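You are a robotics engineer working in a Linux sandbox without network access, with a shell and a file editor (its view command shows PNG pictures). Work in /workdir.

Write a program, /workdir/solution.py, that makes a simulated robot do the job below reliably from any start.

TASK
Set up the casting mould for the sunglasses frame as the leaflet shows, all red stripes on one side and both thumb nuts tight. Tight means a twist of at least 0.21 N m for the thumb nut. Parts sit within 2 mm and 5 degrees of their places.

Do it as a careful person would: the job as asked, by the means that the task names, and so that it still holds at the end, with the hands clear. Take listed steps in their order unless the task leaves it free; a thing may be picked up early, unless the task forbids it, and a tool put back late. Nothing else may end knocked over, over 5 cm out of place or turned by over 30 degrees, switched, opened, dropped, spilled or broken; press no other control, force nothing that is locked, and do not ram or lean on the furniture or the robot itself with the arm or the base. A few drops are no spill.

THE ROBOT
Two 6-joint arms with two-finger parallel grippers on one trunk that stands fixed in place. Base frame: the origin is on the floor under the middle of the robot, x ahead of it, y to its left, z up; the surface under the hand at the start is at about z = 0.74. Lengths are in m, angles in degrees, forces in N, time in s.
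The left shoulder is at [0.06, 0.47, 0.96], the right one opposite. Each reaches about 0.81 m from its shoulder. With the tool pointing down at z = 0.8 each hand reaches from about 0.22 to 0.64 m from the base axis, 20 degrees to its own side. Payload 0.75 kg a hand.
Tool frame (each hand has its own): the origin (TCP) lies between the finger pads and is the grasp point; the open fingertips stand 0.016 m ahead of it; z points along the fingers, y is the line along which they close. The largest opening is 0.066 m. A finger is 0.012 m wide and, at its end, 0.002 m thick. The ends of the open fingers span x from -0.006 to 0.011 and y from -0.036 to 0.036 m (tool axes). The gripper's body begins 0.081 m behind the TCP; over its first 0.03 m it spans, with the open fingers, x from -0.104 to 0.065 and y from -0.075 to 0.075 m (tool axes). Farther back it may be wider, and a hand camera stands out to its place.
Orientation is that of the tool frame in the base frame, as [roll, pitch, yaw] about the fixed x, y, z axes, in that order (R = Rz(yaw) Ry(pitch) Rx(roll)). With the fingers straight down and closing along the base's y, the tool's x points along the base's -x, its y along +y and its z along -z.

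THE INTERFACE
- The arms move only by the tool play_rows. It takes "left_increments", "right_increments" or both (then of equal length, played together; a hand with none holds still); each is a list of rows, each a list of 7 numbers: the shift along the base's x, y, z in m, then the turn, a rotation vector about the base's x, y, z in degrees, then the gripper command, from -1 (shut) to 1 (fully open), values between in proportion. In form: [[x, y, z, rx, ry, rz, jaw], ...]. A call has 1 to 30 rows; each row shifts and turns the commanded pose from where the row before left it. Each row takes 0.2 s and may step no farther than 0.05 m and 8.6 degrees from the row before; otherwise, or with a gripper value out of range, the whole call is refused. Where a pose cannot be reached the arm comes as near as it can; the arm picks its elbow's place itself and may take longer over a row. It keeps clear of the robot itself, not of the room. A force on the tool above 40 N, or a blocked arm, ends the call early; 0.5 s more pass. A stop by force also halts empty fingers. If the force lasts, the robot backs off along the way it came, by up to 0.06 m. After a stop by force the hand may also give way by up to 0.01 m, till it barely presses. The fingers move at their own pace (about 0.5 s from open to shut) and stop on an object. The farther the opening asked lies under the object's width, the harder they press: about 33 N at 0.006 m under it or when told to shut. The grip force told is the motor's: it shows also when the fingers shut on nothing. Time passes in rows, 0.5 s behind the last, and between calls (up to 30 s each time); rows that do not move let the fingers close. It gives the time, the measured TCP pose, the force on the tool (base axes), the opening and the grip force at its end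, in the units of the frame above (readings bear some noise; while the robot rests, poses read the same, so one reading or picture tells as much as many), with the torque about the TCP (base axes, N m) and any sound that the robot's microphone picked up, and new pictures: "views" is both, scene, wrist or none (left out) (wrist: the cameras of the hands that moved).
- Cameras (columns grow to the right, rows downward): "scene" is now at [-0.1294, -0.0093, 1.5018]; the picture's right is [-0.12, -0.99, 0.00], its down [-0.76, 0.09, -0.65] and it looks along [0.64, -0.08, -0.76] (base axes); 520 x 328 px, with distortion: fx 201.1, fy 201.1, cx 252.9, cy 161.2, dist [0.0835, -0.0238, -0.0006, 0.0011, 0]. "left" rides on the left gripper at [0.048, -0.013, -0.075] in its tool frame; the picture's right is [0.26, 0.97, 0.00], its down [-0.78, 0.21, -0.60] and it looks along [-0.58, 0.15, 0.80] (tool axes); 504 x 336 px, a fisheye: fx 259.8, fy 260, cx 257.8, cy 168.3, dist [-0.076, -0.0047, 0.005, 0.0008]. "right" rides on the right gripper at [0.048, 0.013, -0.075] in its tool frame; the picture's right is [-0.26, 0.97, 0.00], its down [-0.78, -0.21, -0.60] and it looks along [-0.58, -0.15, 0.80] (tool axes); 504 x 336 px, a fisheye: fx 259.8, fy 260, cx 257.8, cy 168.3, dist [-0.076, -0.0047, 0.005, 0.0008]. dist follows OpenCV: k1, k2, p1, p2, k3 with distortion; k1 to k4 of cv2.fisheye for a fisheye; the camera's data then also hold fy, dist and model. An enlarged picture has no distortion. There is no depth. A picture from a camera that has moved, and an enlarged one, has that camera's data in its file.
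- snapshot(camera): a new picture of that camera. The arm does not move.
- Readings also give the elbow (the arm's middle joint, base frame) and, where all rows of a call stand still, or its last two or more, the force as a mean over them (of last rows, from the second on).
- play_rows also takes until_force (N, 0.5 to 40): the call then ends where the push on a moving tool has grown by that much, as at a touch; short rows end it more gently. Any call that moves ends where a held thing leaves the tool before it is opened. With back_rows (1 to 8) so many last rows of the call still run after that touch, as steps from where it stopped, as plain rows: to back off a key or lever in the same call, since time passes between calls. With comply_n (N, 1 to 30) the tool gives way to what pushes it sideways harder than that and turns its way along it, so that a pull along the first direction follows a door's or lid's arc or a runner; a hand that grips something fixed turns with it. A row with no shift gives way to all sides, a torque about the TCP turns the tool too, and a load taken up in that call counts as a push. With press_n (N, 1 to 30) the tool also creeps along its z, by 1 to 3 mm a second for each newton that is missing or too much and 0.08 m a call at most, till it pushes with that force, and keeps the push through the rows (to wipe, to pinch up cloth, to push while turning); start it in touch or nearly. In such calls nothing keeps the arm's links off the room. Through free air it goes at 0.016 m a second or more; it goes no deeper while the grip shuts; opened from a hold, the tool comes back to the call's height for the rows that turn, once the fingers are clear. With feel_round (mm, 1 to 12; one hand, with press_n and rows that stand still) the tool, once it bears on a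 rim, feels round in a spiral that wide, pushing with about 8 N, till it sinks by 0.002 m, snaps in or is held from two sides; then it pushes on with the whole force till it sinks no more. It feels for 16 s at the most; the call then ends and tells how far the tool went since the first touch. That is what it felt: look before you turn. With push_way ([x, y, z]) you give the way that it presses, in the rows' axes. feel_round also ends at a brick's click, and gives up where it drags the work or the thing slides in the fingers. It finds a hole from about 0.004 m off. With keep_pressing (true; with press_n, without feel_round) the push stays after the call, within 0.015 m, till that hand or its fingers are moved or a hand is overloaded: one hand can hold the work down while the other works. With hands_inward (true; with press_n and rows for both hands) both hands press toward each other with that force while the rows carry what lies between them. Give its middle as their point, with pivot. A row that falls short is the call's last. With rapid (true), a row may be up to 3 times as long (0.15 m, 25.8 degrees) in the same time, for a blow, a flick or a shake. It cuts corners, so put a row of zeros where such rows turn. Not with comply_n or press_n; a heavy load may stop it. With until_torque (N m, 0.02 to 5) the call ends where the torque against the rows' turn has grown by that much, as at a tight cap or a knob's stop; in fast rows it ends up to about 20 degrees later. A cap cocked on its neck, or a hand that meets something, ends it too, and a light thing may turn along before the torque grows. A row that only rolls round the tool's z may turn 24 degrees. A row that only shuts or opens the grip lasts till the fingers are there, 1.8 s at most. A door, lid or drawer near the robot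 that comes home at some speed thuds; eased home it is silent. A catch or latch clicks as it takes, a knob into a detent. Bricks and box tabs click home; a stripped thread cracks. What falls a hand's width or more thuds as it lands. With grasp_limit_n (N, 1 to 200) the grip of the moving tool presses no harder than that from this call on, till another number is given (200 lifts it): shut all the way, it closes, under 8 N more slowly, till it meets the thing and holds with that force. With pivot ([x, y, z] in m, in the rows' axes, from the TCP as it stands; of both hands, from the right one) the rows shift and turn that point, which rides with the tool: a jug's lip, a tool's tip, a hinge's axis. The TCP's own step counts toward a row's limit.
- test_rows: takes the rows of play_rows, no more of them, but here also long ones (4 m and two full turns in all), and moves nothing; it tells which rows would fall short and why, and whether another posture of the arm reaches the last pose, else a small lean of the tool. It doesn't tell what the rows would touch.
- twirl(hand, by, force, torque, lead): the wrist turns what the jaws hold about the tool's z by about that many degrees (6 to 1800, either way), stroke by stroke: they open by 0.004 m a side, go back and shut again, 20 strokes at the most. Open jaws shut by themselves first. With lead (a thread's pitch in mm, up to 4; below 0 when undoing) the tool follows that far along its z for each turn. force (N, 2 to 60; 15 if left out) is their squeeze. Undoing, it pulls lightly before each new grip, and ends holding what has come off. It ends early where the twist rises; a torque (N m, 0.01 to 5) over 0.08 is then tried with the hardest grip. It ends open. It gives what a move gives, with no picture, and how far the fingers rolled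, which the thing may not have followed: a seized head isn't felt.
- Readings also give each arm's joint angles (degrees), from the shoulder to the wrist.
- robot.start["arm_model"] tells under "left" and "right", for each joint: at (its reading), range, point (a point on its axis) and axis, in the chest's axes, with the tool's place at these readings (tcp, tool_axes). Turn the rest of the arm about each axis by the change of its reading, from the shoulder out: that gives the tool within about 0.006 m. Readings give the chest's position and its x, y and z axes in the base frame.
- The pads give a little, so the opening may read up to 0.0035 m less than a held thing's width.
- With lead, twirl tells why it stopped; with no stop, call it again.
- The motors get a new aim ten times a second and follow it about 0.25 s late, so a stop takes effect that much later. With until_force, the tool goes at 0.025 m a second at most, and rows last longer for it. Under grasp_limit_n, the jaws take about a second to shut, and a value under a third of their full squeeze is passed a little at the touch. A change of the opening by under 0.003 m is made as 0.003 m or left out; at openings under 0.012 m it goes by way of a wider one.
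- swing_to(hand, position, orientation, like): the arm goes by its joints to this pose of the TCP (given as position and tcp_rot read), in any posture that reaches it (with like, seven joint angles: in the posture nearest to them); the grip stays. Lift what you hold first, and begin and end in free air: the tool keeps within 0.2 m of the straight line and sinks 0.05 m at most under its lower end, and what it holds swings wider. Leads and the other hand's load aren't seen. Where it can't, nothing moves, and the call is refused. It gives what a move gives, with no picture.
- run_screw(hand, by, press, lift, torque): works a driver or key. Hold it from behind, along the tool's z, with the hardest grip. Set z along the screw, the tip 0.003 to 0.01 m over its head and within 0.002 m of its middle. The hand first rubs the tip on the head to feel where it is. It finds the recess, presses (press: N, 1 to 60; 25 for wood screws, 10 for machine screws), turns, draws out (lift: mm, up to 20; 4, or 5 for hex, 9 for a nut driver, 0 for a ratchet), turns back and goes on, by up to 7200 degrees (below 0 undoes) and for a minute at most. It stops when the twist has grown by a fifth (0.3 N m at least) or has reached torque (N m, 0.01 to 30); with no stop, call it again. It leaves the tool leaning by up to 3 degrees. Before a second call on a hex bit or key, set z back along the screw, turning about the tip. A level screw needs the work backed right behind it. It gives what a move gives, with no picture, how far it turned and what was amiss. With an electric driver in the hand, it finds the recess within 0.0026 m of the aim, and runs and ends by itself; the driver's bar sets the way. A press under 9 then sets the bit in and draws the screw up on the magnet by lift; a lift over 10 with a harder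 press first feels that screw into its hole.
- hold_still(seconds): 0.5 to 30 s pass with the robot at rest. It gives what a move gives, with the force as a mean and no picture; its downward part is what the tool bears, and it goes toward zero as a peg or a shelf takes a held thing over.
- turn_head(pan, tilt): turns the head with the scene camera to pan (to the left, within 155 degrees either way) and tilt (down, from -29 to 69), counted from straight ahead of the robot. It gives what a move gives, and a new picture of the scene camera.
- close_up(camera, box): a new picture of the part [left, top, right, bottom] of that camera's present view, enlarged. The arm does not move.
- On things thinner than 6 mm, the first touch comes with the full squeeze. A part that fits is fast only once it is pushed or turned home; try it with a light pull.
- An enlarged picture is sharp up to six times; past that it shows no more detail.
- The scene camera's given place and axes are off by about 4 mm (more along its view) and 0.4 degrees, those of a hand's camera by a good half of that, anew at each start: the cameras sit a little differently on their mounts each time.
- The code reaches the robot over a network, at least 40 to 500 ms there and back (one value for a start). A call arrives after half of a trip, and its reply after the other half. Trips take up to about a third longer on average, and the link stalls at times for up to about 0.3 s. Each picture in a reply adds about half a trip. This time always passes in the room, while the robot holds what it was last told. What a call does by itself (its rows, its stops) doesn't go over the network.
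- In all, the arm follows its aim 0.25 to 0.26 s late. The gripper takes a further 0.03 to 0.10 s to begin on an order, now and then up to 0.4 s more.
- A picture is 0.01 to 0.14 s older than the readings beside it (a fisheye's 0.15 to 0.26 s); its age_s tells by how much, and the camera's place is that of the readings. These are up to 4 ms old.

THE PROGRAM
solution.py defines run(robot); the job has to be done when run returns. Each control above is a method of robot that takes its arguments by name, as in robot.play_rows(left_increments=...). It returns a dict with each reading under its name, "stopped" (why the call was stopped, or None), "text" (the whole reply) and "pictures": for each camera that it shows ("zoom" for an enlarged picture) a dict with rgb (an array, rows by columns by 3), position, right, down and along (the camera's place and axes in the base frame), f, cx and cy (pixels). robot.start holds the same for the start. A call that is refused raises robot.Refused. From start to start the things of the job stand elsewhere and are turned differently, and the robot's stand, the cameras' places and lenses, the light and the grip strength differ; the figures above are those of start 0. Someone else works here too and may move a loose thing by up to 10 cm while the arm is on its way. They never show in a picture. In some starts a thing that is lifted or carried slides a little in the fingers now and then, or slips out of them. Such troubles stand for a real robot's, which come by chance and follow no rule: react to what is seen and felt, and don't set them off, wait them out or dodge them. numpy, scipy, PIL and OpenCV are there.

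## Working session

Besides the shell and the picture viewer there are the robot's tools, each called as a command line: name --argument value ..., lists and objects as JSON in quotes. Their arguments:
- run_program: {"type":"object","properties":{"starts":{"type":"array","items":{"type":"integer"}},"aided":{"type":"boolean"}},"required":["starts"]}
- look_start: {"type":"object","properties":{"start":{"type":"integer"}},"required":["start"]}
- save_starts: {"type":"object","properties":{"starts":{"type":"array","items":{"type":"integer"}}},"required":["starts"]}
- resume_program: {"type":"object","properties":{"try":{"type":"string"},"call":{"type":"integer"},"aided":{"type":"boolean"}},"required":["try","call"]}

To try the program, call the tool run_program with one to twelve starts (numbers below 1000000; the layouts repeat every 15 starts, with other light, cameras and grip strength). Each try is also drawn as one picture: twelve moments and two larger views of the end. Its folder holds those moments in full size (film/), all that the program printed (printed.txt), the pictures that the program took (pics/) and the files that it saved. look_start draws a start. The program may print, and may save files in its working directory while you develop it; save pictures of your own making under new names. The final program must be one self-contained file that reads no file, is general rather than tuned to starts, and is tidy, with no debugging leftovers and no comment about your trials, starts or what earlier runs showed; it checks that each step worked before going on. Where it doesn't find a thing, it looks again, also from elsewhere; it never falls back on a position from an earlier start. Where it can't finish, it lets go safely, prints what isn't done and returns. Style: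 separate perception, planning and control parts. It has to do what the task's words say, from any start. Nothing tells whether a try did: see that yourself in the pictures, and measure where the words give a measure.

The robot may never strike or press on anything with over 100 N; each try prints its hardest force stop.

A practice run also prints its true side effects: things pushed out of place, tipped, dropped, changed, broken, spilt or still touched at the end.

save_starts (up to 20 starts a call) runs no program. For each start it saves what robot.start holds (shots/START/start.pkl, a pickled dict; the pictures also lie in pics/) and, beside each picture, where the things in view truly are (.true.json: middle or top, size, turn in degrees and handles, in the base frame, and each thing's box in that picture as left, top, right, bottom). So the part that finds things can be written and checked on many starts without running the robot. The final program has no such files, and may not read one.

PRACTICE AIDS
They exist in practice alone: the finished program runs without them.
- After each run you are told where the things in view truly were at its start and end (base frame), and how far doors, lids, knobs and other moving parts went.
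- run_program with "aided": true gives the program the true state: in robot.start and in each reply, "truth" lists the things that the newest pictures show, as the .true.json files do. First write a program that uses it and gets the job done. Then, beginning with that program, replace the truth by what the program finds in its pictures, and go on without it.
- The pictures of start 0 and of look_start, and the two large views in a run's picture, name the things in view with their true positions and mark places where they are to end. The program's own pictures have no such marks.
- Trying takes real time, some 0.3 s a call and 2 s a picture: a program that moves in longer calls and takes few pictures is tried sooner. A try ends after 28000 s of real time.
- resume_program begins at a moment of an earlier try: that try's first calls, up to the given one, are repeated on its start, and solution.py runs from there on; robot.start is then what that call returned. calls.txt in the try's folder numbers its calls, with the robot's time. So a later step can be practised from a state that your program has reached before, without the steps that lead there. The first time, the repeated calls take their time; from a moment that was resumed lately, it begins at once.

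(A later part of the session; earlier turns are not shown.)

```bash
cd /workdir && cat src/g_control.py src/h_place.py src/i_job.py
```

```text
# ======================================================================================
# Control
# ======================================================================================

class Hand:
    """Moves one arm to true poses, making up for the sag and friction of its joints.

    A joint sticks until its aim leads it by a certain play, which grows with the load that it bears.
    """

    SAG = np.array([0, 0.18, 0.1, 0.3, 0.3, 0]) * DEG
    PLAY = np.array([0.12, 0.55, 0.36, 0.1, 0.11, 0.15]) * DEG
    PLAY_BY_LOAD = np.array([0, 0.065, 0, 0, 0, 0]) * DEG
    SCATTER = np.array([0.02, 0.08, 0.11, 0, 0, 0]) * DEG

    def __init__(self, robot, model):
        self.robot, self.model, self.side = robot, model, model.side
        self.jaw = OPEN
        self.read(robot.start)
        self.command = raised(model.forward(self.q), 7 * MM)

    @property
    def pose(self):
        return self.model.true_pose(self.q)

    def read(self, reply):
        axes = Rotation.from_euler("xyz", reply[self.side + "_tcp_rot"], degrees=True).as_matrix()
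        self.q = self.model.backward(frame(axes, reply[self.side + "_position"]))
        self.width = reply[self.side + "_width"]
        self.force = np.array(reply[self.side + "_contact_force"])
        self.torque = np.array(reply[self.side + "_ft_torque"])

    def band(self, q):
        """The aim at which the joints rest here without friction, and their play to either side of it."""
        load = self.model.load(q)
        return q - self.SAG * load, self.PLAY + self.PLAY_BY_LOAD * np.abs(load)

    def play(self, commands, rest=0, **options):
        """Runs through commanded poses, a row each, and tells why it was stopped, if it was."""
        rows, jaw = [], 2 * self.jaw / OPEN - 1
        for command in commands:
            shift = command[:3, 3] - self.command[:3, 3]
            turn = rotation_vector(command[:3, :3] @ self.command[:3, :3].T) / DEG
            parts = int(max(np.linalg.norm(shift) / 0.049, np.linalg.norm(turn) / 8.5)) + 1
            rows += [[*(shift / parts), *(turn / parts), jaw]] * parts
            self.command = command
        rows += [[0.0] * 6 + [jaw]] * rest
        for first in range(0, len(rows), 30):
            reply = self.robot.play_rows(**{self.side + "_increments": rows[first:first + 30]}, **options)
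            self.read(reply)
            if reply["stopped"]:
                self.command = self.model.forward(self.q)
                if not any(option.startswith("until") for option in options):
                    raise Trouble("the %s arm was stopped: %s" % (self.side, reply["stopped"]))
                return reply["stopped"]
        return None

    def follow(self, path, rest=0, free=True, **options):
        """Runs through joint angles, a row each. Where a joint turns back, its play is taken up first."""
        start = last = self.q
        middle, play = self.band(last)
        lead = (self.model.backward(self.command) - middle) / play
        gentle = np.abs(np.diff([start, *path], axis=0)).max() < 2 * DEG
        aims = []
        for q in path:
            moving = np.abs(q - last) > 0.002 * DEG
            wanted = np.where(moving, np.sign(q - last), lead)
            if gentle and (np.abs(wanted - lead) * play).max() > 0.5 * DEG:
                aims += [middle + play * (lead + (wanted - lead) * share) for share in (0.55, 0.9)]
            last, lead = q, wanted
            middle, play = self.band(q)
            aims.append(middle + play * lead)
        stopped = self.play([self.model.forward(aim) for aim in aims], rest, **options)
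        if free and not stopped:
            self.learn(aims[-1], lead, self.q - start)
        return stopped

    def learn(self, aim, lead, moved):
        """Corrects the belief about the commanded pose by where the joints came to rest in free air."""
        middle, play = self.band(self.q)
        slid = (np.abs(lead) == 1) & (moved * lead > 0.04 * DEG)
        aim = np.where(slid, (aim + middle + play * lead) / 2, np.clip(aim, middle - play, middle + play))
        self.command = self.model.forward(aim)

    def sweep(self, *goals, rest=0):
        """Goes by the joints through these joint angles."""
        path = [self.q]
        for goal in goals:
            ends = [self.model.forward(q)[:3, 3] for q in (path[-1], goal)]
            count = int(max(np.abs(goal - path[-1]).max() / (7 * DEG), np.linalg.norm(ends[1] - ends[0]) / 0.035)) + 2
            shares = np.linspace(0, 1, count + 1)[1:]
            path += list(path[-1] + np.outer((shares + (1 - np.cos(np.pi * shares)) / 2) / 2, goal - path[-1]))
        return self.follow(path[1:], rest)

    def glide(self, goal, step=5 * MM, rest=0, free=True):
        """Goes on a straight line to a true pose."""
        return self.follow(self.model.joints_for(np.array(between(self.pose, goal, step))), rest, free)

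    def error(self, goal, point):
        """How far a point that rides with the tool is from where it should be, and how far the tool is turned."""
        return np.r_[apply(self.pose, point) - apply(goal, point), rotation_vector(self.pose[:3, :3] @ goal[:3, :3].T)]

    def nudge(self, goal, point, tolerance, rest=1, free=True):
        """A short, slow move that leaves to the wrist what the heavy joints would have to turn back for."""
        exact = self.model.joints_for(goal)
        points, axes, _ = self.model.chain(exact + self.model.errors[:6])
        jacobian = np.r_[np.cross(axes, apply(goal, point) - points).T, axes.T] / tolerance[:, None]
        middle, play = self.band(self.q)
        lead = np.clip((self.model.backward(self.command) - middle) / play, -1, 1)
        options = []
        for held in itertools.product((False, True), repeat=3):
            held = np.r_[held, [False] * 3]
            off = np.where(held, self.q - exact, 0)
            off[~held] = np.linalg.lstsq(jacobian[:, ~held], -jacobian @ off, rcond=None)[0]
            scatter = ~held * self.SCATTER * (1 + np.abs(np.sign(exact + off - self.q) - lead) * [0.5, 1.5, 0.5, 0, 0, 0])
            options.append((np.sum((jacobian @ off) ** 2) + np.sum((jacobian * scatter) ** 2), exact + off))
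        target = min(options, key=lambda option: option[0])[1]
        count = int(np.linalg.norm(self.error(goal, point)[:3]) / (1.5 * MM)) + 1
        return self.follow(np.linspace(self.q, target, count + 1)[1:], rest, free)

    def ease(self):
        """Stops pushing."""
        middle, play = self.band(self.q)
        self.play([self.model.forward(np.clip(self.model.backward(self.command), middle - 0.8 * play, middle + 0.8 * play))], 1)

    def set_jaw(self, width, rest=1, **options):
        self.jaw = float(np.clip(width, 0, OPEN))
        return self.play([], rest, **options)


# ======================================================================================
# The job
# ======================================================================================

FLAT = np.r_[2 * MM, 2 * MM, 0.5 * MM, 0.3 * DEG, 0.3 * DEG, 1.5 * DEG]
SMALL_KINDS = [BLUE_CORE, YELLOW_CORE, FUNNEL, NOSE_CORE, NUT, INSERT, WASHER, RISER, CORE_PIN, GUIDE_PIN]


def ring(centre, radius, count):
    return [centre + rot_z(2 * np.pi * k / count) @ [0, radius, 0] for k in range(count)]


class Workplace:
    """The robot, what is known of the room, and the looks and free moves that find it out."""

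    def __init__(self, robot):
        self.robot = robot
        self.models = {side: ArmModel(side, robot.start) for side in SIDES}
        self.hands = {side: Hand(robot, self.models[side]) for side in SIDES}
        self.calibration = Calibration(self.models)
        self.cameras = Cameras(robot, self.hands, self.calibration)
        self.chance = np.random.default_rng(1)
        self.table = self.bolster = self.load = None
        self.boards, self.uprights, self.loose, self.mould, self.tints = [], [], [], [], {}

    def things(self, *without):
        return [thing for thing in self.boards + self.uprights + self.loose + self.mould if thing not in without]

    def obstacles(self, *without):
        return [thing.body for thing in self.things(*without)]

    def other_arm(self, hand):
        other = self.hands[SIDES[hand.side == SIDES[0]]]
        return arm_bodies(other.model, other.q, other.width)

    def passage(self, hand):
        load = [self.load] if self.load and self.load.hand is hand else []
        return Passage(hand.model, max(hand.jaw, hand.width), [(each.thing.solid, each.held) for each in load],
                       self.obstacles(*(each.thing for each in load)) + self.other_arm(hand))

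    def travel(self, hand, pose, rest=0):
        passage = self.passage(hand)
        up, down = passage.rise(hand.pose), passage.rise(pose)
        if up:
            hand.glide(raised(hand.pose, up))
        hand.sweep(*passage.route(hand.q, hand.model.joints_for(raised(pose, down))), rest=0 if down else rest)
        if down:
            hand.glide(pose, rest=rest)

    def park(self, hand):
        pose = frame(tool_axes(0, 0, 0), (0.25, 0.42 if hand.side == "left" else -0.46, 1.05))
        if np.abs(hand.error(pose, PINCH)).max() > 0.05:
            self.travel(hand, pose)

    def find_furniture(self):
        """Finds the bolster, the boards, the plates, the wall and the leaflet with the head's camera."""
        for tilt in (44, 36, 52):
            self.robot.turn_head(pan=0, tilt=tilt)
            self.table = TableMap(self.cameras.wide("scene"))
            bolsters = self.table.rectangles("grey", 14 * MM, (0.248, 0.09))
            boards = self.table.rectangles("wood", 12 * MM, (0.25, 0.25), 2)
            if bolsters and len(boards) == 2:
                break
        else:
            raise Trouble("the bolster plate and the two boards are not to be seen")
        self.bolster = Thing(bolster_shape(), bolsters[0], colours=["pale"])
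        self.mould = [self.bolster]
        self.boards = [Thing(board_shape(), pose) for pose in sorted(boards, key=lambda pose: pose[1, 3])]
        self.uprights = self.table.uprights(self.bolster.pose, self.boards + self.mould)
        for kind in (CAVITY, COVER, BAR):
            for pose in self.table.rectangles(kind.colour, BLOCKS + kind.height, np.ptp(kind.solid.corners, axis=0)[:2]):
                self.loose.append(Thing(kind.solid, raised(pose, BLOCKS), kind))
        pictures = []
        for thing in self.loose + self.mould + self.boards:
            pictures.append(self.cameras.close("scene", apply(thing.pose, thing.solid.corners)))
            lay_flat(pictures[-1:], thing, self.obstacles(thing), self.table.tint)
        return pictures[-3:]

    def look_round(self, hand, targets):
        """Shows each target to the hand's camera from a side of its own."""
        for target in targets:
            pose = viewpoint(hand.model, target, self.chance.uniform(0.19, 0.24), self.obstacles() + self.other_arm(hand), self.chance)
            if pose is not None:
                self.travel(hand, pose, rest=4)
                yield target

    def survey(self):
        """Finds the furniture, the errors of arms and cameras, and the parts."""
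        for side in SIDES[::-1]:
            self.park(self.hands[side])
        wide = self.find_furniture()
        fixed, close = self.mould + self.boards, []
        for picture in wide:
            self.calibration.sight(picture, fixed, self.loose, 0.2 * DEG)
        middle, right, left = (thing.pose[:3, 3] + 15 * MM * UP for thing in fixed)
        tours = {"left": [left + (0, -0.08, 0), left, left + (0.03, -0.06, 0), left + (-0.04, -0.1, 0)]
                 + [middle + (0, y, 0) for y in (0.1, 0.06, 0.02, 0.08)],
                 "right": [middle + (0, y, 0) for y in (-0.12, -0.04, 0.02, -0.08)] + ring(right, 0.15, 11) + ring(right, 0.05, 2)}
        for side, tour in tours.items():
            hand, mounts = self.hands[side], []
            for target in self.look_round(hand, tour):
                wide.append(self.cameras.wide(side))
                mounts.append(self.calibration.find_mount(wide[-1], hand.width))
                hand.model.seen_mount = frame(hand.model.given_mount[:3, :3], np.median(mounts, axis=0))
                self.calibration.sight(wide[-1], fixed, self.loose, (2.5 if len(mounts) < 4 else 1) * DEG)
                self.calibration.solve()
                if side == "right":
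                    close.append(self.cameras.close(side, target, border=140))
            self.tints[side] = table_tint([picture for picture in wide if picture.camera == side], self.table)
            self.park(hand)
        self.calibration.sightings = []
        for picture in wide:
            self.calibration.sight(picture, fixed, self.loose, 0.2 * DEG)
        self.calibration.solve()
        for plate in self.loose:
            views = [picture for picture in wide if picture.camera == "left"][:4]
            plate.pose = fit(views, [plate.body], plate.pose, FLAT * [5, 5, 1, 1, 1, 1], self.obstacles(plate)).motion @ plate.pose
        close = [self.cameras.picture(picture.camera, picture.data, OPEN) for picture in close]
        pegs = [(peg_shape(), self.boards[0].pose @ frame(rot_z(k * np.pi / 2))) for k in range(4)]
        self.boards.append(Thing(*max(pegs, key=lambda body: align(close, [body], body[1], FLAT / 3, (4, 2)).support)))
        self.pick_out(SMALL_KINDS, close + self.overviews(right), right)

    def overviews(self, centre):
        """Enlarged pictures of the table round a place, from the head."""
        self.tints["scene"] = self.table.tint
        return [self.cameras.close("scene", centre + [[0, 0, 0], [x, y, 0], [x, 0, 0], [0, y, 0]], 2)
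                for x in (-0.2, 0.2) for y in (-0.2, 0.2)]

    def missing(self, kind):
        return sum(step[0] is kind for step in LEAFLET) - sum(thing.kind is kind for thing in self.loose + self.mould)

    def pick_out(self, kinds, pictures, centre):
        for kind in kinds:
            if self.missing(kind):
                volume = Volume(pictures, self.tints, centre[:2] - 0.2, centre[:2] + 0.2, kind.colour, self.things())
                self.loose += pick_out(kind, self.missing(kind), volume, pictures, self.things(), self.chance)

    def search(self, kind, *likely):
        """Looks for a small part, first where it is likely to be and then all over the table."""
        x, y = self.bolster.pose[:2, 3]
        for place in [*likely, *((x + dx, y + dy) for dy in (0, -0.28, -0.45, 0.28) for dx in (-0.12, 0.08))]:
            if self.missing(kind):
                centre = np.r_[place[:2], TABLE + 15 * MM]
                hand = self.hands["left" if centre[1] > 0.03 else "right"]
                self.park(self.hands[SIDES[hand.side == SIDES[0]]])
                hand.jaw = OPEN
                pictures = [self.cameras.close(hand.side, target, border=140)
                            for target in self.look_round(hand, [centre] + ring(centre, 0.07, 6))]
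                self.pick_out([kind] + [other for other in SMALL_KINDS if other is not kind], pictures, centre)


ROUGH = np.r_[0.4 * MM, 0.4 * MM, 0.8 * MM, 0.6 * DEG, 0.6 * DEG, 0.4 * DEG]
FINE = np.r_[0.25 * MM, 0.25 * MM, 0.9 * MM, 0.4 * DEG, 0.4 * DEG, 0.12 * DEG]


class Load:
    """A part in a hand: the grip that took it and its pose in the tool's frame."""

    def __init__(self, hand, thing, grip, held):
        self.hand, self.thing, self.grip, self.held = hand, thing, grip, held

    @property
    def pose(self):
        return self.hand.pose @ self.held

    def tool_at(self, pose, height=0.0):
        return raised(pose, height) @ inverse(self.held)


class Job(Workplace):
    """The steps of the leaflet."""

    def seat(self, place):
        return self.bolster.pose @ frame(None, np.array(place) * MM)

    def plan(self, thing, seat, *without):
        kind, obstacles = thing.kind, self.obstacles(thing, *without)
        models, grips = [self.models[side] for side in SIDES], grips_of(kind)
        if self.load:
            grip = self.load.grip
            grips = [Grip(inverse(self.load.held), grip.point, grip.line, grip.width), *grips]
            start = InHand(SIDES.index(self.load.hand.side), grips)
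        else:
            start = Station(models, kind, grips, thing.pose, obstacles)
        return plan_move(models, thing, grips, start, seat, obstacles,
                         lambda: open_spots(self.table, self.things(thing), kind.solid.radius))

    def look_at(self, hand, thing, pose):
        wide = [self.cameras.wide(hand.side)] if thing.kind.large else []
        return wide + [self.cameras.close(hand.side, apply(pose, thing.solid.corners), 10)]

    def take(self, thing, move):
        hand, grip = self.hands[move.side], move.grip
        self.park(self.hands[SIDES[move.side == SIDES[0]]])
        thing.pose, hand.jaw = move.start, max(grip.opening(8 * MM), 36 * MM)
        above = raised(thing.pose @ grip.pose @ frame(None, (0, 0, -0.022)), 0.018)
        self.travel(hand, raised(above, self.passage(hand).rise(above)), rest=4)
        stands = abs(thing.pose[2, 2]) > 0.999
        match = fit(self.look_at(hand, thing, thing.pose), [thing.body], frame(None, thing.middle),
                    FLAT * ([1, 1, 1, 1, 1, 1.5] if stands else [1, 1, 1.5, 6, 6, 2]), self.obstacles(thing))
        self.report("take", thing, match)
        thing.pose = match.motion @ thing.pose
        if match.support < 0.42:
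            self.lose(thing)
        goal = thing.pose @ grip.pose
        hand.jaw = grip.opening(3 * MM)
        hand.glide(shifted(goal, 32 * MM * way_in(goal)))
        for height in (22, 13, 6, 2.5, 0):
            hand.nudge(shifted(goal, height * MM * way_in(goal)), grip.point, ROUGH, free=height > 5)
        if hand.error(goal, grip.point)[2] > 0.7 * MM:
            hand.nudge(goal, grip.point, ROUGH, free=False)
        self.report("pinch", thing, hand.error(goal, grip.point))
        hand.set_jaw(0, rest=4)
        if abs(hand.width + 1 * MM - grip.width) > 3.5 * MM:
            raise Trouble("the fingers missed the %s" % thing.kind.name)
        self.load = Load(hand, thing, grip, grip.squared(inverse(hand.pose) @ thing.pose))
        hand.glide(raised(hand.pose, 35 * MM), 3 * MM, rest=3)
        self.check_hold(self.look_at(hand, thing, self.load.pose))

    def check_hold(self, pictures):
        """Sees how the part sits in the fingers."""
        load = self.load
        tool = load.hand.model.true_pose(pictures[-1].joints)
        match = fit(pictures, [(load.thing.solid, tool @ load.held)], tool @ frame(None, load.grip.point),
                    np.r_[1.2 * MM, 0.4 * MM, 1 * MM, 1.5 * DEG, 3 * DEG, 1.5 * DEG], self.obstacles(load.thing))
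        self.report("hold", load.thing, match)
        load.held = inverse(tool) @ match.motion @ tool @ load.held

    def let_go(self, pose, height):
        hand, self.load.thing.pose = self.load.hand, pose
        hand.ease()
        self.load = None
        hand.set_jaw(max(hand.width + 7 * MM, 12.5 * MM), rest=3)
        hand.glide(shifted(hand.pose, height * way_in(hand.pose)), 3 * MM, rest=3)

    def put_down(self, pose):
        load = self.load
        self.travel(load.hand, load.tool_at(pose, 30 * MM), rest=3)
        self.check_hold(self.look_at(load.hand, load.thing, load.pose))
        for height in (18, 9, 4, 1.5, -2):
            load.hand.nudge(load.tool_at(pose, height * MM), load.held[:3, 3], ROUGH, free=height > 2)
        self.let_go(shifted(pose, (load.pose[:3, 3] - pose[:3, 3]) * [1, 1, 0]), 40 * MM)

    def sight_mould(self, pictures, receiver, point):
        """Notes where the mould stands, and gives the motion that lays the receiver on what these pictures show."""
        others = [thing.body for thing in self.things(*self.mould) if not self.load or thing is not self.load.thing]
        others += [(self.load.thing.solid, self.load.pose)] if self.load else []
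        anchor = frame(None, point)
        whole = fit(pictures, [thing.body for thing in self.mould], anchor, FLAT * [1, 1, 2, 1, 1, 0.6], others)
        others += [(thing.solid, whole.motion @ thing.pose) for thing in self.mould if thing is not receiver]
        match = align(pictures, [(receiver.solid, whole.motion @ receiver.pose)], anchor, FLAT / [3, 3, 1, 2, 2, 5], (4, 2), others)
        self.report("mould", receiver, whole)
        self.report("receiver", receiver, match)
        if whole.support < 0.45:
            raise Trouble("the mould is not where it was")
        seen = match.motion @ whole.motion
        shift = flat_frame(*apply(whole.motion, point)[:2], point[2], yaw_of(whole.motion)) @ inverse(anchor)
        for thing in self.mould:
            thing.pose = shift @ thing.pose
        return seen, shift

    def insert(self, seat):
        load = self.load
        hand, thing, kind = load.hand, load.thing, load.thing.kind
        foot = kind.solid.middle * [1, 1, 0] + UP * kind.height * (seat[2, 2] < 0)
        aside = -0.065 * self.bolster.pose[:3, 1] * kind.large
        self.travel(hand, shifted(load.tool_at(seat, kind.entry + 24 * MM), aside))
        for height, rest in ((16, 1), (10, 4)):
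            hand.nudge(shifted(load.tool_at(seat, kind.entry + height * MM), aside), apply(load.held, foot), ROUGH, rest)
        pictures = [self.cameras.wide(hand.side), self.cameras.close(hand.side, apply(load.pose, thing.solid.corners), 10)]
        self.check_hold(pictures[::1 if kind.large else -1])
        receiver = next((part for part in self.mould[::-1] if part.kind in (CAVITY, COVER)
                         and kind not in (COVER, BAR, WASHER, NUT)), self.bolster)
        seen, shift = self.sight_mould(pictures, receiver, apply(raised(seat, kind.entry), foot))
        tip = apply(load.held, foot)
        if kind.large:
            hand.glide(load.tool_at(seen @ seat, kind.entry + 16 * MM))
            hand.nudge(load.tool_at(seen @ seat, kind.entry + 10 * MM), tip, FINE)
        self.sink(hand, load.tool_at(seen @ seat), tip, kind)
        self.let_go(shift @ seat, max(kind.height, 30 * MM))
        self.loose.remove(thing)
        self.mould.append(thing)
        self.check_seat(hand, thing, seen @ inverse(shift))

    def sink(self, hand, goal, tip, kind):
        """Lowers a part into its place, feeling about where it does not go on."""
        for height in (5.5, 3.2, 1.7):
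            hand.nudge(raised(goal, kind.entry + height * MM), tip, FINE)
            self.report("near", None, hand.error(raised(goal, kind.entry + height * MM), tip))
        level, end = kind.entry, 7.5 * MM * (kind is NUT)
        while level > end + 1.2 * MM:
            aim = max(level - (5.5 * MM if level > kind.entry - 3 * MM else 10 * MM), end - 2.5 * MM)
            for offset in [np.zeros(3), *ring(0, 1.5 * MM, 5), *ring(0, 2.8 * MM, 7)]:
                hand.nudge(shifted(raised(goal, aim), offset), tip, FINE, free=False)
                reached = hand.error(goal, tip)[2]
                self.report("sink %.1f" % (aim / MM), None, hand.error(goal, tip))
                if reached < max(level - 2.5 * MM, end + 1.2 * MM):
                    goal, level = shifted(goal, 0.7 * offset), reached
                    break
            else:
                raise Trouble("the %s does not go into its place" % kind.name)

    def check_seat(self, hand, thing, seen):
        pose = seen @ thing.pose
        match = fit(self.look_at(hand, thing, pose), [(thing.solid, pose)], frame(None, apply(pose, thing.solid.middle)),
                    np.r_[0.5 * MM, 0.5 * MM, 2 * MM, 1 * DEG, 1 * DEG, 1 * DEG], [(solid, seen @ place) for solid, place in self.obstacles(thing)])
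        self.report("seat", thing, match)

    def lose(self, thing):
        self.loose.remove(thing)
        self.last_seen = thing.middle
        raise Trouble("the %s is not where it was" % thing.kind.name)

    def report(self, *what):
        pass

    def bring(self, thing, seat):
        """One move of a part towards its seat; tells whether it got there."""
        if not self.load:
            move = self.plan(thing, seat)
            if move is None:
                raise Trouble("no hand can bring the %s to its place" % thing.kind.name)
            self.report("plan", thing, move)
            self.take(thing, move)
        move = self.plan(thing, seat)
        if move is None:
            raise Trouble("no hand can bring the %s to its place" % thing.kind.name)
        self.report("replan", thing, move)
        if move.final and seat is not None:
            self.insert(move.end)
        else:
            self.put_down(move.end)
        return move.final
```

```bash
cd /workdir && cat build.py exp/common.py exp/data.py dev/rec.py dev/ld.py dev/p2.py dev/ds.py; ls runs; ls start0 start0/pics pics
```

```text
import glob,sys
src=''.join(open(f).read() for f in sorted(glob.glob('/workdir/src/[a-z]_*.py')))
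open('/workdir/dev/lib.py','w').write(src)
if len(sys.argv)>1:
    open('/workdir/solution.py','w').write(src+('' if sys.argv[1]=='final' else '\n\n'+open('/workdir/exp/common.py').read()+open(sys.argv[1]).read()))
import sys,pickle; sys.path.insert(0,'/workdir/dev')
from rec import guarded
def over(P,bodies,others=()):
    im=P.data['rgb'].copy();_,uv,_=P.edge_points(bodies,others)
    for u,v in uv: im[int(round(v)),int(round(u))]=(255,0,255)
    return im
def run(robot): guarded(robot,body)
def body(r):
    W=Workplace(r);C=W.calibration
    tr=[];get=r.__getattr__
    wide,close=W.survey()
    c=W.boards[0].pose[:3,3];W.hands['right'].play([],3)
    scene=[W.cameras.close('scene',c+np.array([[x,y,0],[x,y+.21,0],[x+.19,y,.05],[x+.19,y+.21,.05]])) for x in(-.19,0) for y in(-.21,0)]
    for h in SIDES:
        r.note(h,W.models[h].errors[:6]/DEG,W.models[h].errors[6:9]/MM,np.array([np.linalg.norm(C.misfit(s)) for s in C.sightings if s.camera==h]).round(1))
    r.note('scene',C.head_errors/MM,[round(np.linalg.norm(C.misfit(s)),1) for s in C.sightings if s.camera=='scene'])
    r.note([(t.pose[:3,3].round(4),round(yaw_of(t.pose)/DEG,1)) for t in W.mould+W.boards+W.loose])
    from rec import packed
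    pk=lambda P:dict(data=packed({'pictures':{'a':P.data}})['pictures']['a'],camera=P.camera,joints=P.joints,pose=C.camera_pose(P.camera,P.joints),widths={h:W.hands[h].width for h in SIDES})
    pickle.dump(dict(wide=[pk(P) for P in wide],close=[pk(P) for P in close+scene],table=pk(W.table.picture),bolster=W.bolster.pose,boards=[b.pose for b in W.boards],plates=[b.pose for b in W.loose],
      errors={h:(W.models[h].errors,W.models[h].seen_mount) for h in SIDES},head=C.head_errors,truth=r.all_truth,q={h:W.hands[h].q for h in SIDES}),open('data.pk','wb'))
import pickle,time,traceback,numpy as np,cv2,os
def packed(r):
    r=dict(r);r.pop('truth',None)
    if r.get('pictures'): r['pictures']={k:{**p,'rgb':cv2.imencode('.jpg',p['rgb'],[1,96,cv2.IMWRITE_JPEG_SAMPLING_FACTOR,cv2.IMWRITE_JPEG_SAMPLING_FACTOR_444])[1]} for k,p in r['pictures'].items()}
    return r
class Rec:
    """records every call of the robot"""
    def __init__(s,robot):
        s._r=robot;s.start=robot.start;s.Refused=robot.Refused;s.tag='';s.t0=time.time();s.notes=open('notes.txt','w',buffering=1);s.now=robot.start.get('time',0)
        s.f=open('log.pk','wb');s.n=0;s.last=dict(name='start',tag='',r=packed(robot.start));s.truth=robot.start.get('truth');s.all_truth={}
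    def note(s,*a): print('[%d|%.0f|%.0f|%.0f]'%(s.n,s.now,time.time()-s.t0,time.process_time()),*a,file=s.notes)
    def mark(s,**kw): s.last.update(kw)
    def show(s,name,im): cv2.imwrite('dbg_%04d_%s.jpg'%(s.n,name),im[...,::-1],[1,88])
    def flush(s): pickle.dump(s.last,s.f);s.f.flush()
    def __getattr__(s,name):
        def f(**kw):
            r=getattr(s._r,name)(**kw);s.now=r.get('time',s.now);s.flush();s.n+=1;s.truth=r.get('truth') or s.truth
            for t in r.get('truth') or (): s.all_truth[t['name'],tuple(t['centre'])]=t
            s.last=dict(name=name,tag=s.tag,kw=kw,r=packed(r),wall=time.time()-s.t0)
            if r.get('stopped'): s.note('STOPPED',name,r['stopped'])
            snd=[l for l in r['text'].split('\n') if 'sound' in l or 'heard' in l]
            if snd: s.note('SOUND',snd)
            return r
        return f
def guarded(robot,body):
    np.set_printoptions(precision=2,suppress=True,linewidth=200);cv2.setNumThreads(1)
    r=Rec(robot);r.note(os.getcwd())
    try: body(r)
    except BaseException: r.note(traceback.format_exc())
    finally: r.note('end');r.flush()
import pickle,glob,cv2,numpy as np
from PIL import Image
np.set_printoptions(precision=3,suppress=True,linewidth=200)
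def load(run,start=None):
    return pickle.load(open(sorted(glob.glob(f'/workdir/runs/{run:03d}_start{"*" if start is None else start}/log.pkl'))[0],'rb'))
def pics(L):
    return [(e.get('tag',''),k,p,e) for e in L for k,p in e['r'].get('pictures',{}).items()]
def mont(ims,out='/workdir/v/a.png',cols=3,scale=1,labels=None):
    w=max(i.shape[1] for i in ims);h=max(i.shape[0] for i in ims);rows=(len(ims)+cols-1)//cols
    M=np.zeros((h*rows,w*cols,3),np.uint8)
    for k,i in enumerate(ims):
        i=np.ascontiguousarray(i).copy()
        if i.ndim==2: i=np.dstack([i]*3)
        if labels: cv2.putText(i,str(labels[k]),(4,14),0,.45,(255,0,255),1)
        M[(k//cols)*h:(k//cols)*h+i.shape[0],(k%cols)*w:(k%cols)*w+i.shape[1]]=i
    if scale!=1: M=cv2.resize(M,None,fx=scale,fy=scale,interpolation=cv2.INTER_AREA if scale<1 else cv2.INTER_CUBIC)
    Image.fromarray(M).save(out)
def plot(series,W=520,Hh=300,title=''):
    im=np.full((Hh,W,3),255,np.uint8);X=np.concatenate([s[0] for s in series]);Y=np.concatenate([s[1] for s in series])
    x0,x1,y0,y1=X.min(),X.max()+1e-9,Y.min(),Y.max()+1e-9
    cols=[(220,0,0),(0,140,0),(0,0,220),(200,120,0),(160,0,160),(0,150,150)]
    for k,(x,y) in enumerate(series):
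        p=np.c_[10+(np.array(x)-x0)/(x1-x0)*(W-20),Hh-10-(np.array(y)-y0)/(y1-y0)*(Hh-35)].astype(np.int32)
        cv2.polylines(im,[p],False,cols[k%6],1)
        for a in p: cv2.circle(im,tuple(map(int,a)),1,cols[k%6],-1)
    cv2.putText(im,'%s x %.3g..%.3g y %.3g..%.3g'%(title,x0,x1,y0,y1),(4,14),0,.42,(0,0,0));return im
def load(run,start=None):
    d=sorted(glob.glob(f'/workdir/runs/{run:03d}_start{"*" if start is None else start}'))[0]
    if glob.glob(d+'/log.pkl'): return pickle.load(open(d+'/log.pkl','rb'))
    f=open(d+'/log.pk','rb');L=[]
    while True:
        try: L.append(pickle.load(f))
        except EOFError: break
    class Pic(dict):
        def __getitem__(s,k): return cv2.imdecode(dict.__getitem__(s,k),1) if k=='rgb' else dict.__getitem__(s,k)
    for e in L:
        for k in e['r'].get('pictures',{}): e['r']['pictures'][k]=Pic(e['r']['pictures'][k])
    return L
from ds import *
import sys,time
cv2.setNumThreads(1)
class H: pass
def world(st,drag=None):
    D=dataset(st);J=Job.__new__(Job);J.models=D['models'];J.load=None;J.table=TableMap(D['table'])
    J.bolster=Thing(bolster_shape(),D['bolster'],colours=['pale']);J.mould=[J.bolster];J.boards=[Thing(board_shape(),b) for b in D['boards']]
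    J.uprights=J.table.uprights(J.bolster.pose,J.boards+J.mould)
    b=D['boards'][0];J.boards.append(Thing(peg_shape(),flat_frame(*b[:3,3],wrapped(4*yaw_of(b))/4)))
    K={k.name:k for k in SMALL_KINDS}
    J.loose=[Thing(k.solid,p,k) for k,p in zip((CAVITY,COVER,BAR),D['plates'])]+[Thing(K[n].solid,levelled(K[n],p),K[n]) for n,p in pickle.load(open(f'found{st}.pk','rb'))]
    if drag: J.bolster.pose[0,3]=max(J.bolster.pose[0,3]-drag,min(J.bolster.pose[0,3],.47))
    return J
def go(st):
    J=world(st,float(sys.argv[1]));out=[];t=time.time()
    for kind,*place in LEAFLET:
        seat=J.seat(place);c=[(J.plan(th,seat),th) for th in J.loose if th.kind is kind]
        m,th=min(c,key=lambda a:a[0].cost if a[0] else 99);txt=''
        for k in range(4):
            if m is None: txt+='NONE';break
            lean=lambda p:np.arccos(-(p@m.grip.pose)[2,2])/DEG
            txt+='%s%.1f(%.0f>%.0f)'%(m.side[0],m.cost,lean(m.start),lean(m.end));th.pose=m.end
            if m.final: break
            m=J.plan(th,seat)
        th.pose=seat;J.loose.remove(th);J.mould.append(th);out.append(kind.name[:4]+':'+txt)
    return '%d [%.0fs] '%(st,time.time()-t)+' '.join(out)
if __name__=='__main__':
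    from multiprocessing import Pool
    for r in Pool(2).imap(go,map(int,sys.argv[2:])): print(r)
from ld import *; from lib import *
import pickle,glob
def dataset(st):
    D=pickle.load(open(sorted(glob.glob(f'/workdir/runs/01[3-5]_start{st}/data.pk'))[-1],'rb'))
    S=pickle.load(open(f'/workdir/shots/{st}/start.pkl','rb'));M={h:ArmModel(h,S) for h in SIDES}
    for h in SIDES: M[h].errors,M[h].seen_mount=D['errors'][h]
    def pic(d):
        data={**d['data'],'rgb':cv2.imdecode(d['data']['rgb'],1)};c=d['camera']
        bl=hand_bodies(M[c].true_pose(d['joints']),.066) if c!='scene' else [b for h in SIDES for b in arm_bodies(M[h],D['q'][h],.066)]
        P=Picture(data,d['pose'],bl);P.camera,P.joints=c,d['joints'];return P
    D['wide']=[pic(d) for d in D['wide']];D['close']=[pic(d) for d in D['close']];D['table']=pic(D['table']);D['models']=M
    T=[]
    for t in list(D['truth'].values())[::-1]:
        if not any(u['name']==t['name'] and np.linalg.norm(np.subtract(u['centre'],t['centre']))<.006 for u in T): T.append(t)
    D['truth']=T;D['st']=st
    return D
KN={'core pin':CORE_PIN,'guide pin':GUIDE_PIN,'thumb nut':NUT,'pouring funnel':FUNNEL,'vent riser':RISER,'thick washer':WASHER,'hinge insert':INSERT,'nose core':NOSE_CORE,'yellow lens core':YELLOW_CORE,'blue lens core':BLUE_CORE}
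def whites_of(D):
    T=TableMap(D['table']);bare=ndimage.binary_erosion(T.bare,iterations=6);pts=np.c_[T.places[bare],np.full(bare.sum(),TABLE)][::7];W={}
    for P in D['close']:
        uv=P.pixels(pts);k=P.inside(uv)&((pts-P.eye)@P.pose[:3,2]>0.05);k[k]=~P.blocked(pts[k])
        W.setdefault(P.camera,[]).append(P.sample(P.tints,uv[k]))
    return {c:np.median(np.concatenate(w),0)*np.float32([1,1,1,0]) for c,w in W.items()}
def aligned_truth(D):
    """truth centres carried into the calibrated frame, by the right board"""
    known={0:(.499,-.325),1:(.449,-.375),2:(.449,-.325),3:(.554,-.325),5:(.499,-.325),6:(.449,-.375),7:(.499,-.325),8:(.499,-.325),9:(.499,-.325),11:(.549,-.375),12:(.549,-.375),13:(.477,-.326),14:(.449,-.325),4:(.449,-.325),10:(.449,-.375)}
    b=D['boards'][0];yaw=wrapped(4*yaw_of(b))/4
    M=flat_frame(*b[:2,3],0,yaw)@frame(None,(*-np.array(known[D['st']%15]),0))
    return [dict(t,centre=apply(M,np.array(t['centre']))) for t in D['truth'] if t['name'] in KN]
002_start1
003_start0
004_start0
004_start1
004_start2
004_start3
004_start4
004_start5
004_start6
004_start7
005_start10
005_start11
005_start12
005_start13
005_start14
005_start8
005_start9
006_start0
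007_start0
008_start2
008_start4
009_start12
010_start12
010_start3
011_start0
011_start3
012_start0
012_start2
012_start4
013_start6
014_start0
014_start1
014_start11
014_start12
014_start13
014_start14
014_start2
014_start3
014_start5
014_start7
014_start8
014_start9
pics:

start0:
pics

start0/pics:
000_left.json
000_left.png
000_right.json
000_right.png
000_scene.json
000_scene.png
```

View /workdir/start0/pics/000_scene.png

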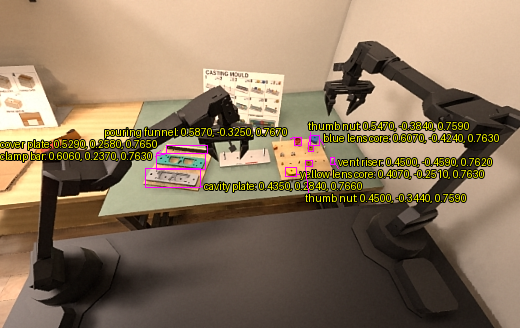

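```bash
cd /workdir && python3 build.py && cd dev && time python3 p2.py 0.04 0 5 11 3 && time python3 p2.py 0.16 0 11 3; ls ../runs/012_start2; cat ../runs/012_start2/printed.txt | tail -5
```

```text
0 [3s] core:r0.6(5>5) core:r0.7(20>20) cavi:l1.6(40>40) blue:r0.9(25>25) yell:r0.6(5>5) hing:r2.0(35>35) hing:r0.7(5>5) nose:r1.4(10>10) guid:r1.0(35>35) guid:r0.6(0>0) cove:l1.4(40>40) clam:l1.9(31>31) wash:r0.9(30>30) wash:r0.6(0>0) thum:r0.9(30>30) thum:r0.6(0>0) funn:r0.7(15>15) rise:r0.8(25>25) rise:r0.6(nan>0)
5 [5s] core:r0.6(10>10) core:r0.7(20>20) cavi:l1.4(35>35) blue:r1.1(15>30) yell:r0.6(10>10) hing:r2.5(35>35) hing:r0.7(5>5) nose:r3.2(37>55)r0.9(15>15) guid:r1.0(35>35) guid:r0.6(0>0) cove:l1.3(35>35) clam:l1.3(35>35) wash:r1.0(30>30) wash:r0.6(0>0) thum:r0.9(35>35) thum:r1.3(9>60) funn:r0.7(20>20) rise:r0.8(25>25) rise:r0.6(0>0)
11 [7s] core:r0.6(10>10) core:r0.7(20>20) cavi:l1.6(0>0)r0.7(20>20) blue:r0.9(25>25) yell:r0.6(10>10) hing:r2.4(40>40) hing:r0.9(5>5) nose:r2.7(50>40)r0.9(15>15) guid:r1.0(35>35) guid:r0.6(5>5) cove:l1.8(10>10)r0.7(20>20) clam:NONE wash:r0.9(30>30) wash:r0.6(0>0) thum:r0.9(30>30) thum:r0.6(10>10) funn:r0.7(20>20) rise:r0.7(20>20) rise:r2.2(38>55)
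3 [11s] core:r0.8(30>30) core:r1.3(40>40) cavi:NONE blue:NONE yell:r2.0(35>35) hing:NONE hing:NONE nose:r1.7(40>40) guid:r2.3(10>10)l1.4(40>40) guid:r0.7(15>15) cove:NONE clam:NONE wash:r2.4(50>50) wash:r0.7(20>20) thum:r2.2(50>50) thum:r0.7(20>20) funn:r1.1(35>35) rise:r1.3(40>40) rise:r1.2(40>40)
0 [2s] core:r0.6(0>0) core:r0.7(15>15) cavi:l1.2(35>35) blue:r0.7(20>20) yell:r0.6(5>5) hing:r1.5(30>30) hing:r0.7(0>0) nose:r1.1(0>0) guid:r1.0(35>35) guid:r0.6(0>0) cove:l1.1(35>35) clam:l1.7(27>27) wash:r0.8(30>30) wash:r0.6(0>0) thum:r0.8(30>30) thum:r0.6(0>0) funn:r0.7(15>15) rise:r0.7(20>20) rise:r0.6(nan>0)
11 [5s] core:r0.6(0>0) core:r0.6(5>5) cavi:NONE blue:r0.6(5>5) yell:r0.6(0>0) hing:r1.1(15>15) hing:r0.8(0>0) nose:r2.4(50>40)r0.6(0>0) guid:r0.8(20>20) guid:r0.6(5>5) cove:l2.5(45>45) clam:l4.6(32>32) wash:r0.7(20>20) wash:r0.6(0>0) thum:r0.7(20>20) thum:r0.6(10>10) funn:r0.7(20>20) rise:r0.6(10>10) rise:NONE
3 [2s] core:r0.6(5>5) core:r1.3(35>35) cavi:l1.2(35>35) blue:r0.7(20>20) yell:r0.6(5>5) hing:r1.6(30>30) hing:r0.7(0>0) nose:r0.7(10>10) guid:r1.0(35>35) guid:r0.7(10>10) cove:l1.1(35>35) clam:l3.4(25>25) wash:r0.9(30>30) wash:r0.6(0>0) thum:r0.9(30>30) thum:r0.6(0>0) funn:r0.7(15>15) rise:r0.7(20>20) rise:r1.2(40>40)
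calls.txt
dbg_0048_take.jpg
dbg_0056_check_hold.jpg
dbg_0061_check_hold.jpg
dbg_0061_insert.jpg
dbg_0080_do_step.jpg
dbg_0083_take.jpg
dbg_0091_check_hold.jpg
dbg_0096_check_hold.jpg
dbg_0096_insert.jpg
dbg_0106_nut.jpg
dbg_0109_nut.jpg
dbg_0112_nut.jpg
dbg_0115_nut.jpg
dbg_0118_nut.jpg
film
film.png
log.pk
notes.txt
pics
printed.txt
solution.py/workdir/dev/p2.py:21: RuntimeWarning: invalid value encountered in arccos
  lean=lambda p:np.arccos(-(p@m.grip.pose)[2,2])/DEG

real	0m17.143s
user	0m23.703s
sys	0m0.194s
/workdir/dev/p2.py:21: RuntimeWarning: invalid value encountered in arccos
  lean=lambda p:np.arccos(-(p@m.grip.pose)[2,2])/DEG

real	0m5.786s
user	0m9.921s
sys	0m0.256s
```

```bash
cd /workdir && df -h . | tail -1 && du -sh runs && free -m && nproc && cat runs/012_start2/printed.txt | head; cat runs/012_start2/calls.txt | head -5; sed -n 1,60p dev/old_common.py | cut -c1-220
```

```text
/dev/vda        252G  2.5G   79G   3% /
1.1G	runs
               total        used        free      shared  buff/cache   available
Mem:            3984         320        3548          13         339        3664
Swap:              0           0           0
2
1 3.6 s play_rows
2 5.1 s play_rows
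3 10.2 s play_rows
4 10.3 s snapshot
5 17.2 s play_rows
import sys,pickle,functools; sys.path.insert(0,'/workdir/dev')
from rec import guarded
RAY={'right':unit(np.array([-.36,-.10,.93])),'left':unit(np.array([-.36,.10,.93]))}
def view_pose(m,P,R,d):
    return frame(R,np.array(P)-R@(m.mount[:3,3]+RAY[m.side]*d))
def okpose(m,T_,zmin=.825):
    B=apply(T_,np.r_[PALM.corners,[[0,.04,.016],[0,-.04,.016]]]);q=m.joints_for(T_)
    return m.reaches(T_) and q[2]>38*DEG and abs(q[3])<100*DEG and B[:,2].min()>zmin and B[:,0].max()<.66 and B[:,1].min()>-.5
def sight(C,P,things,first=False):
    best=None;bodies=[t.body for t in things]
    for v in ([np.zeros(3)]+list(.05*np.r_[np.eye(3),-np.eye(3)]) if first else [np.zeros(3)]):
        D=P.pose@frame(rotation(v))@inverse(P.pose)
        m=align([P],[(s,D@p) for s,p in bodies],P.pose,[.012]*3+[3*DEG]*3,(20,12,8,5,3) if first else (10,6,3))
        m.motion=m.motion@D
        if best is None or m.support>best.support: best=m
    P.pose=inverse(best.motion)@P.pose
    for T_ in things:
        a=raised(T_.pose,.014);m=align([P],[T_.body],a,[.005]*3+[1*DEG]*3,(3,2),[x.body for x in things if x is not T_])
        if m.count>40 and m.support>.5: C.sightings.append(Sighting(P.camera,P.joints,T_,P,a,m))
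    C.solve()
NAMES={'cavity plate':CAVITY,'cover plate':COVER,'clamp bar':BAR,'blue lens core':BLUE_CORE,'yellow lens core':YELLOW_CORE,'nose core':NOSE_CORE,'hinge insert':INSERT,'guide pin':GUIDE_PIN,'thick washer':WASHER,'vent ris
def layout_of(r):
    H=pickle.load(open('/workdir/dev/hints.pkl','rb'))
    k=max(H,key=lambda k:sum(any(np.linalg.norm(np.subtract(t['centre'],u['centre']))<.003 for u in H[k]['things']) for t in r.start['truth']));r.note('layout',k);return k,H[k]
def over(P,bodies,others=()):
    im=P.data['rgb'].copy();_,uv,_=P.edge_points(bodies,others)
    for u,v in uv: im[int(round(v)),int(round(u))]=(255,0,255)
    return im
def instrument(r):
    g=globals();al=align
    def align_(pictures,bodies,anchor,spread,reaches,others=()):
        m=al(pictures,bodies,anchor,spread,reaches,others);who=sys._getframe(1).f_code.co_name
        if who!='sight':
            t=to_twist(inverse(anchor)@m.motion@anchor);r.note('   fit',who,'mm',t[:3]/MM,'deg',t[3:]/DEG,'sup %.2f n %d'%(m.support,m.count))
            ims=[over(P,[(s,m.motion@p) for s,p in bodies],others) for P in pictures];r.show(who,np.hstack([np.pad(i,((0,504-len(i)),(0,0),(0,0))) for i in ims]))
        return m
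    g['align']=align_;nu=Hand.nudge
    def nudge(s,goal,point,*a,**k):
        q0=s.q;o=nu(s,goal,point,*a,**k);e=s.error(goal,point);hd=s.q[0]
        r.note('     nudge z%.1f'%(apply(goal,point)[2]/MM-740),'err',rot_z(-hd)@e[:3]/MM,e[3:]/DEG,'dq',(s.q-q0)/DEG,'F',s.force.round(0),'w%.1f'%(s.width/MM));r.mark(goal=goal,point=point,q=s.q,aim=s.model.backward(s.c
    Hand.nudge=nudge
    def wrap(name):
        f=getattr(Job,name)
        def w(s,*a,**k):
            r.tag=name;r.note(name,*[x.side if isinstance(x,Hand) else x.kind.name for x in a if isinstance(x,Hand) or isinstance(x,Thing) and x.kind]);o=f(s,*a,**k)
            if isinstance(o,Move): r.note('  move',o.side,'cost %.2f pitch %.0f width %.0f final %s'%(o.cost,o.grip.pitch/DEG,o.grip.width/MM,o.final),[s.models[o.side].joints_for(p@o.grip.pose).__truediv__(DEG).round(0)
            return o
        setattr(Job,name,w)
    for n in('plan','take','insert','put_down','let_go'): wrap(n)
def setup(r,n=(10,8)):
    k,H=layout_of(r);J=Job(r);bx=H['bolster'];M=J.models;C=J.calibration
    B=J.bolster=Thing(bolster_shape(),flat_frame(*bx,.74,-90*DEG));BD=Thing(board_shape(),flat_frame(*H['board'],.74,-90*DEG))
    wall=Thing(Solid(20).prism(box(900,100),0,500).finish(),flat_frame(.5,bx[1]-.64,.74,0));leaf=Thing(Solid(20).prism(box(100,500),0,350).finish(),flat_frame(bx[0]+.21,bx[1],.74,0))
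    J.fixed=[B,BD,wall,leaf]
    for t in H['things']:
        if t['name'] in NAMES:
            kd=NAMES[t['name']];R=rot_z(t['yaw']*DEG)@rot_y(t['tilt']*DEG);T_=Thing(kd.solid,frame(R,np.array(t['centre'])-R@kd.solid.middle),kd);T_.tilt=t['tilt'];J.loose.append(T_)
            if kd is COVER: J.fixed.append(Thing(Solid(3).prism(box(250,250),0,12).finish(),flat_frame(*(T_.pose[:2,3]-.006*T_.pose[:2,1]),.74,t['yaw']*DEG)))
    for h in SIDES[::-1]: J.hands[h].sweep(M[h].backward(frame(tool_axes(0,0,0),(.27,.42 if h=='left' else -.44,1.03))))
    rng=np.random.default_rng(1);r.tag='cal'
```

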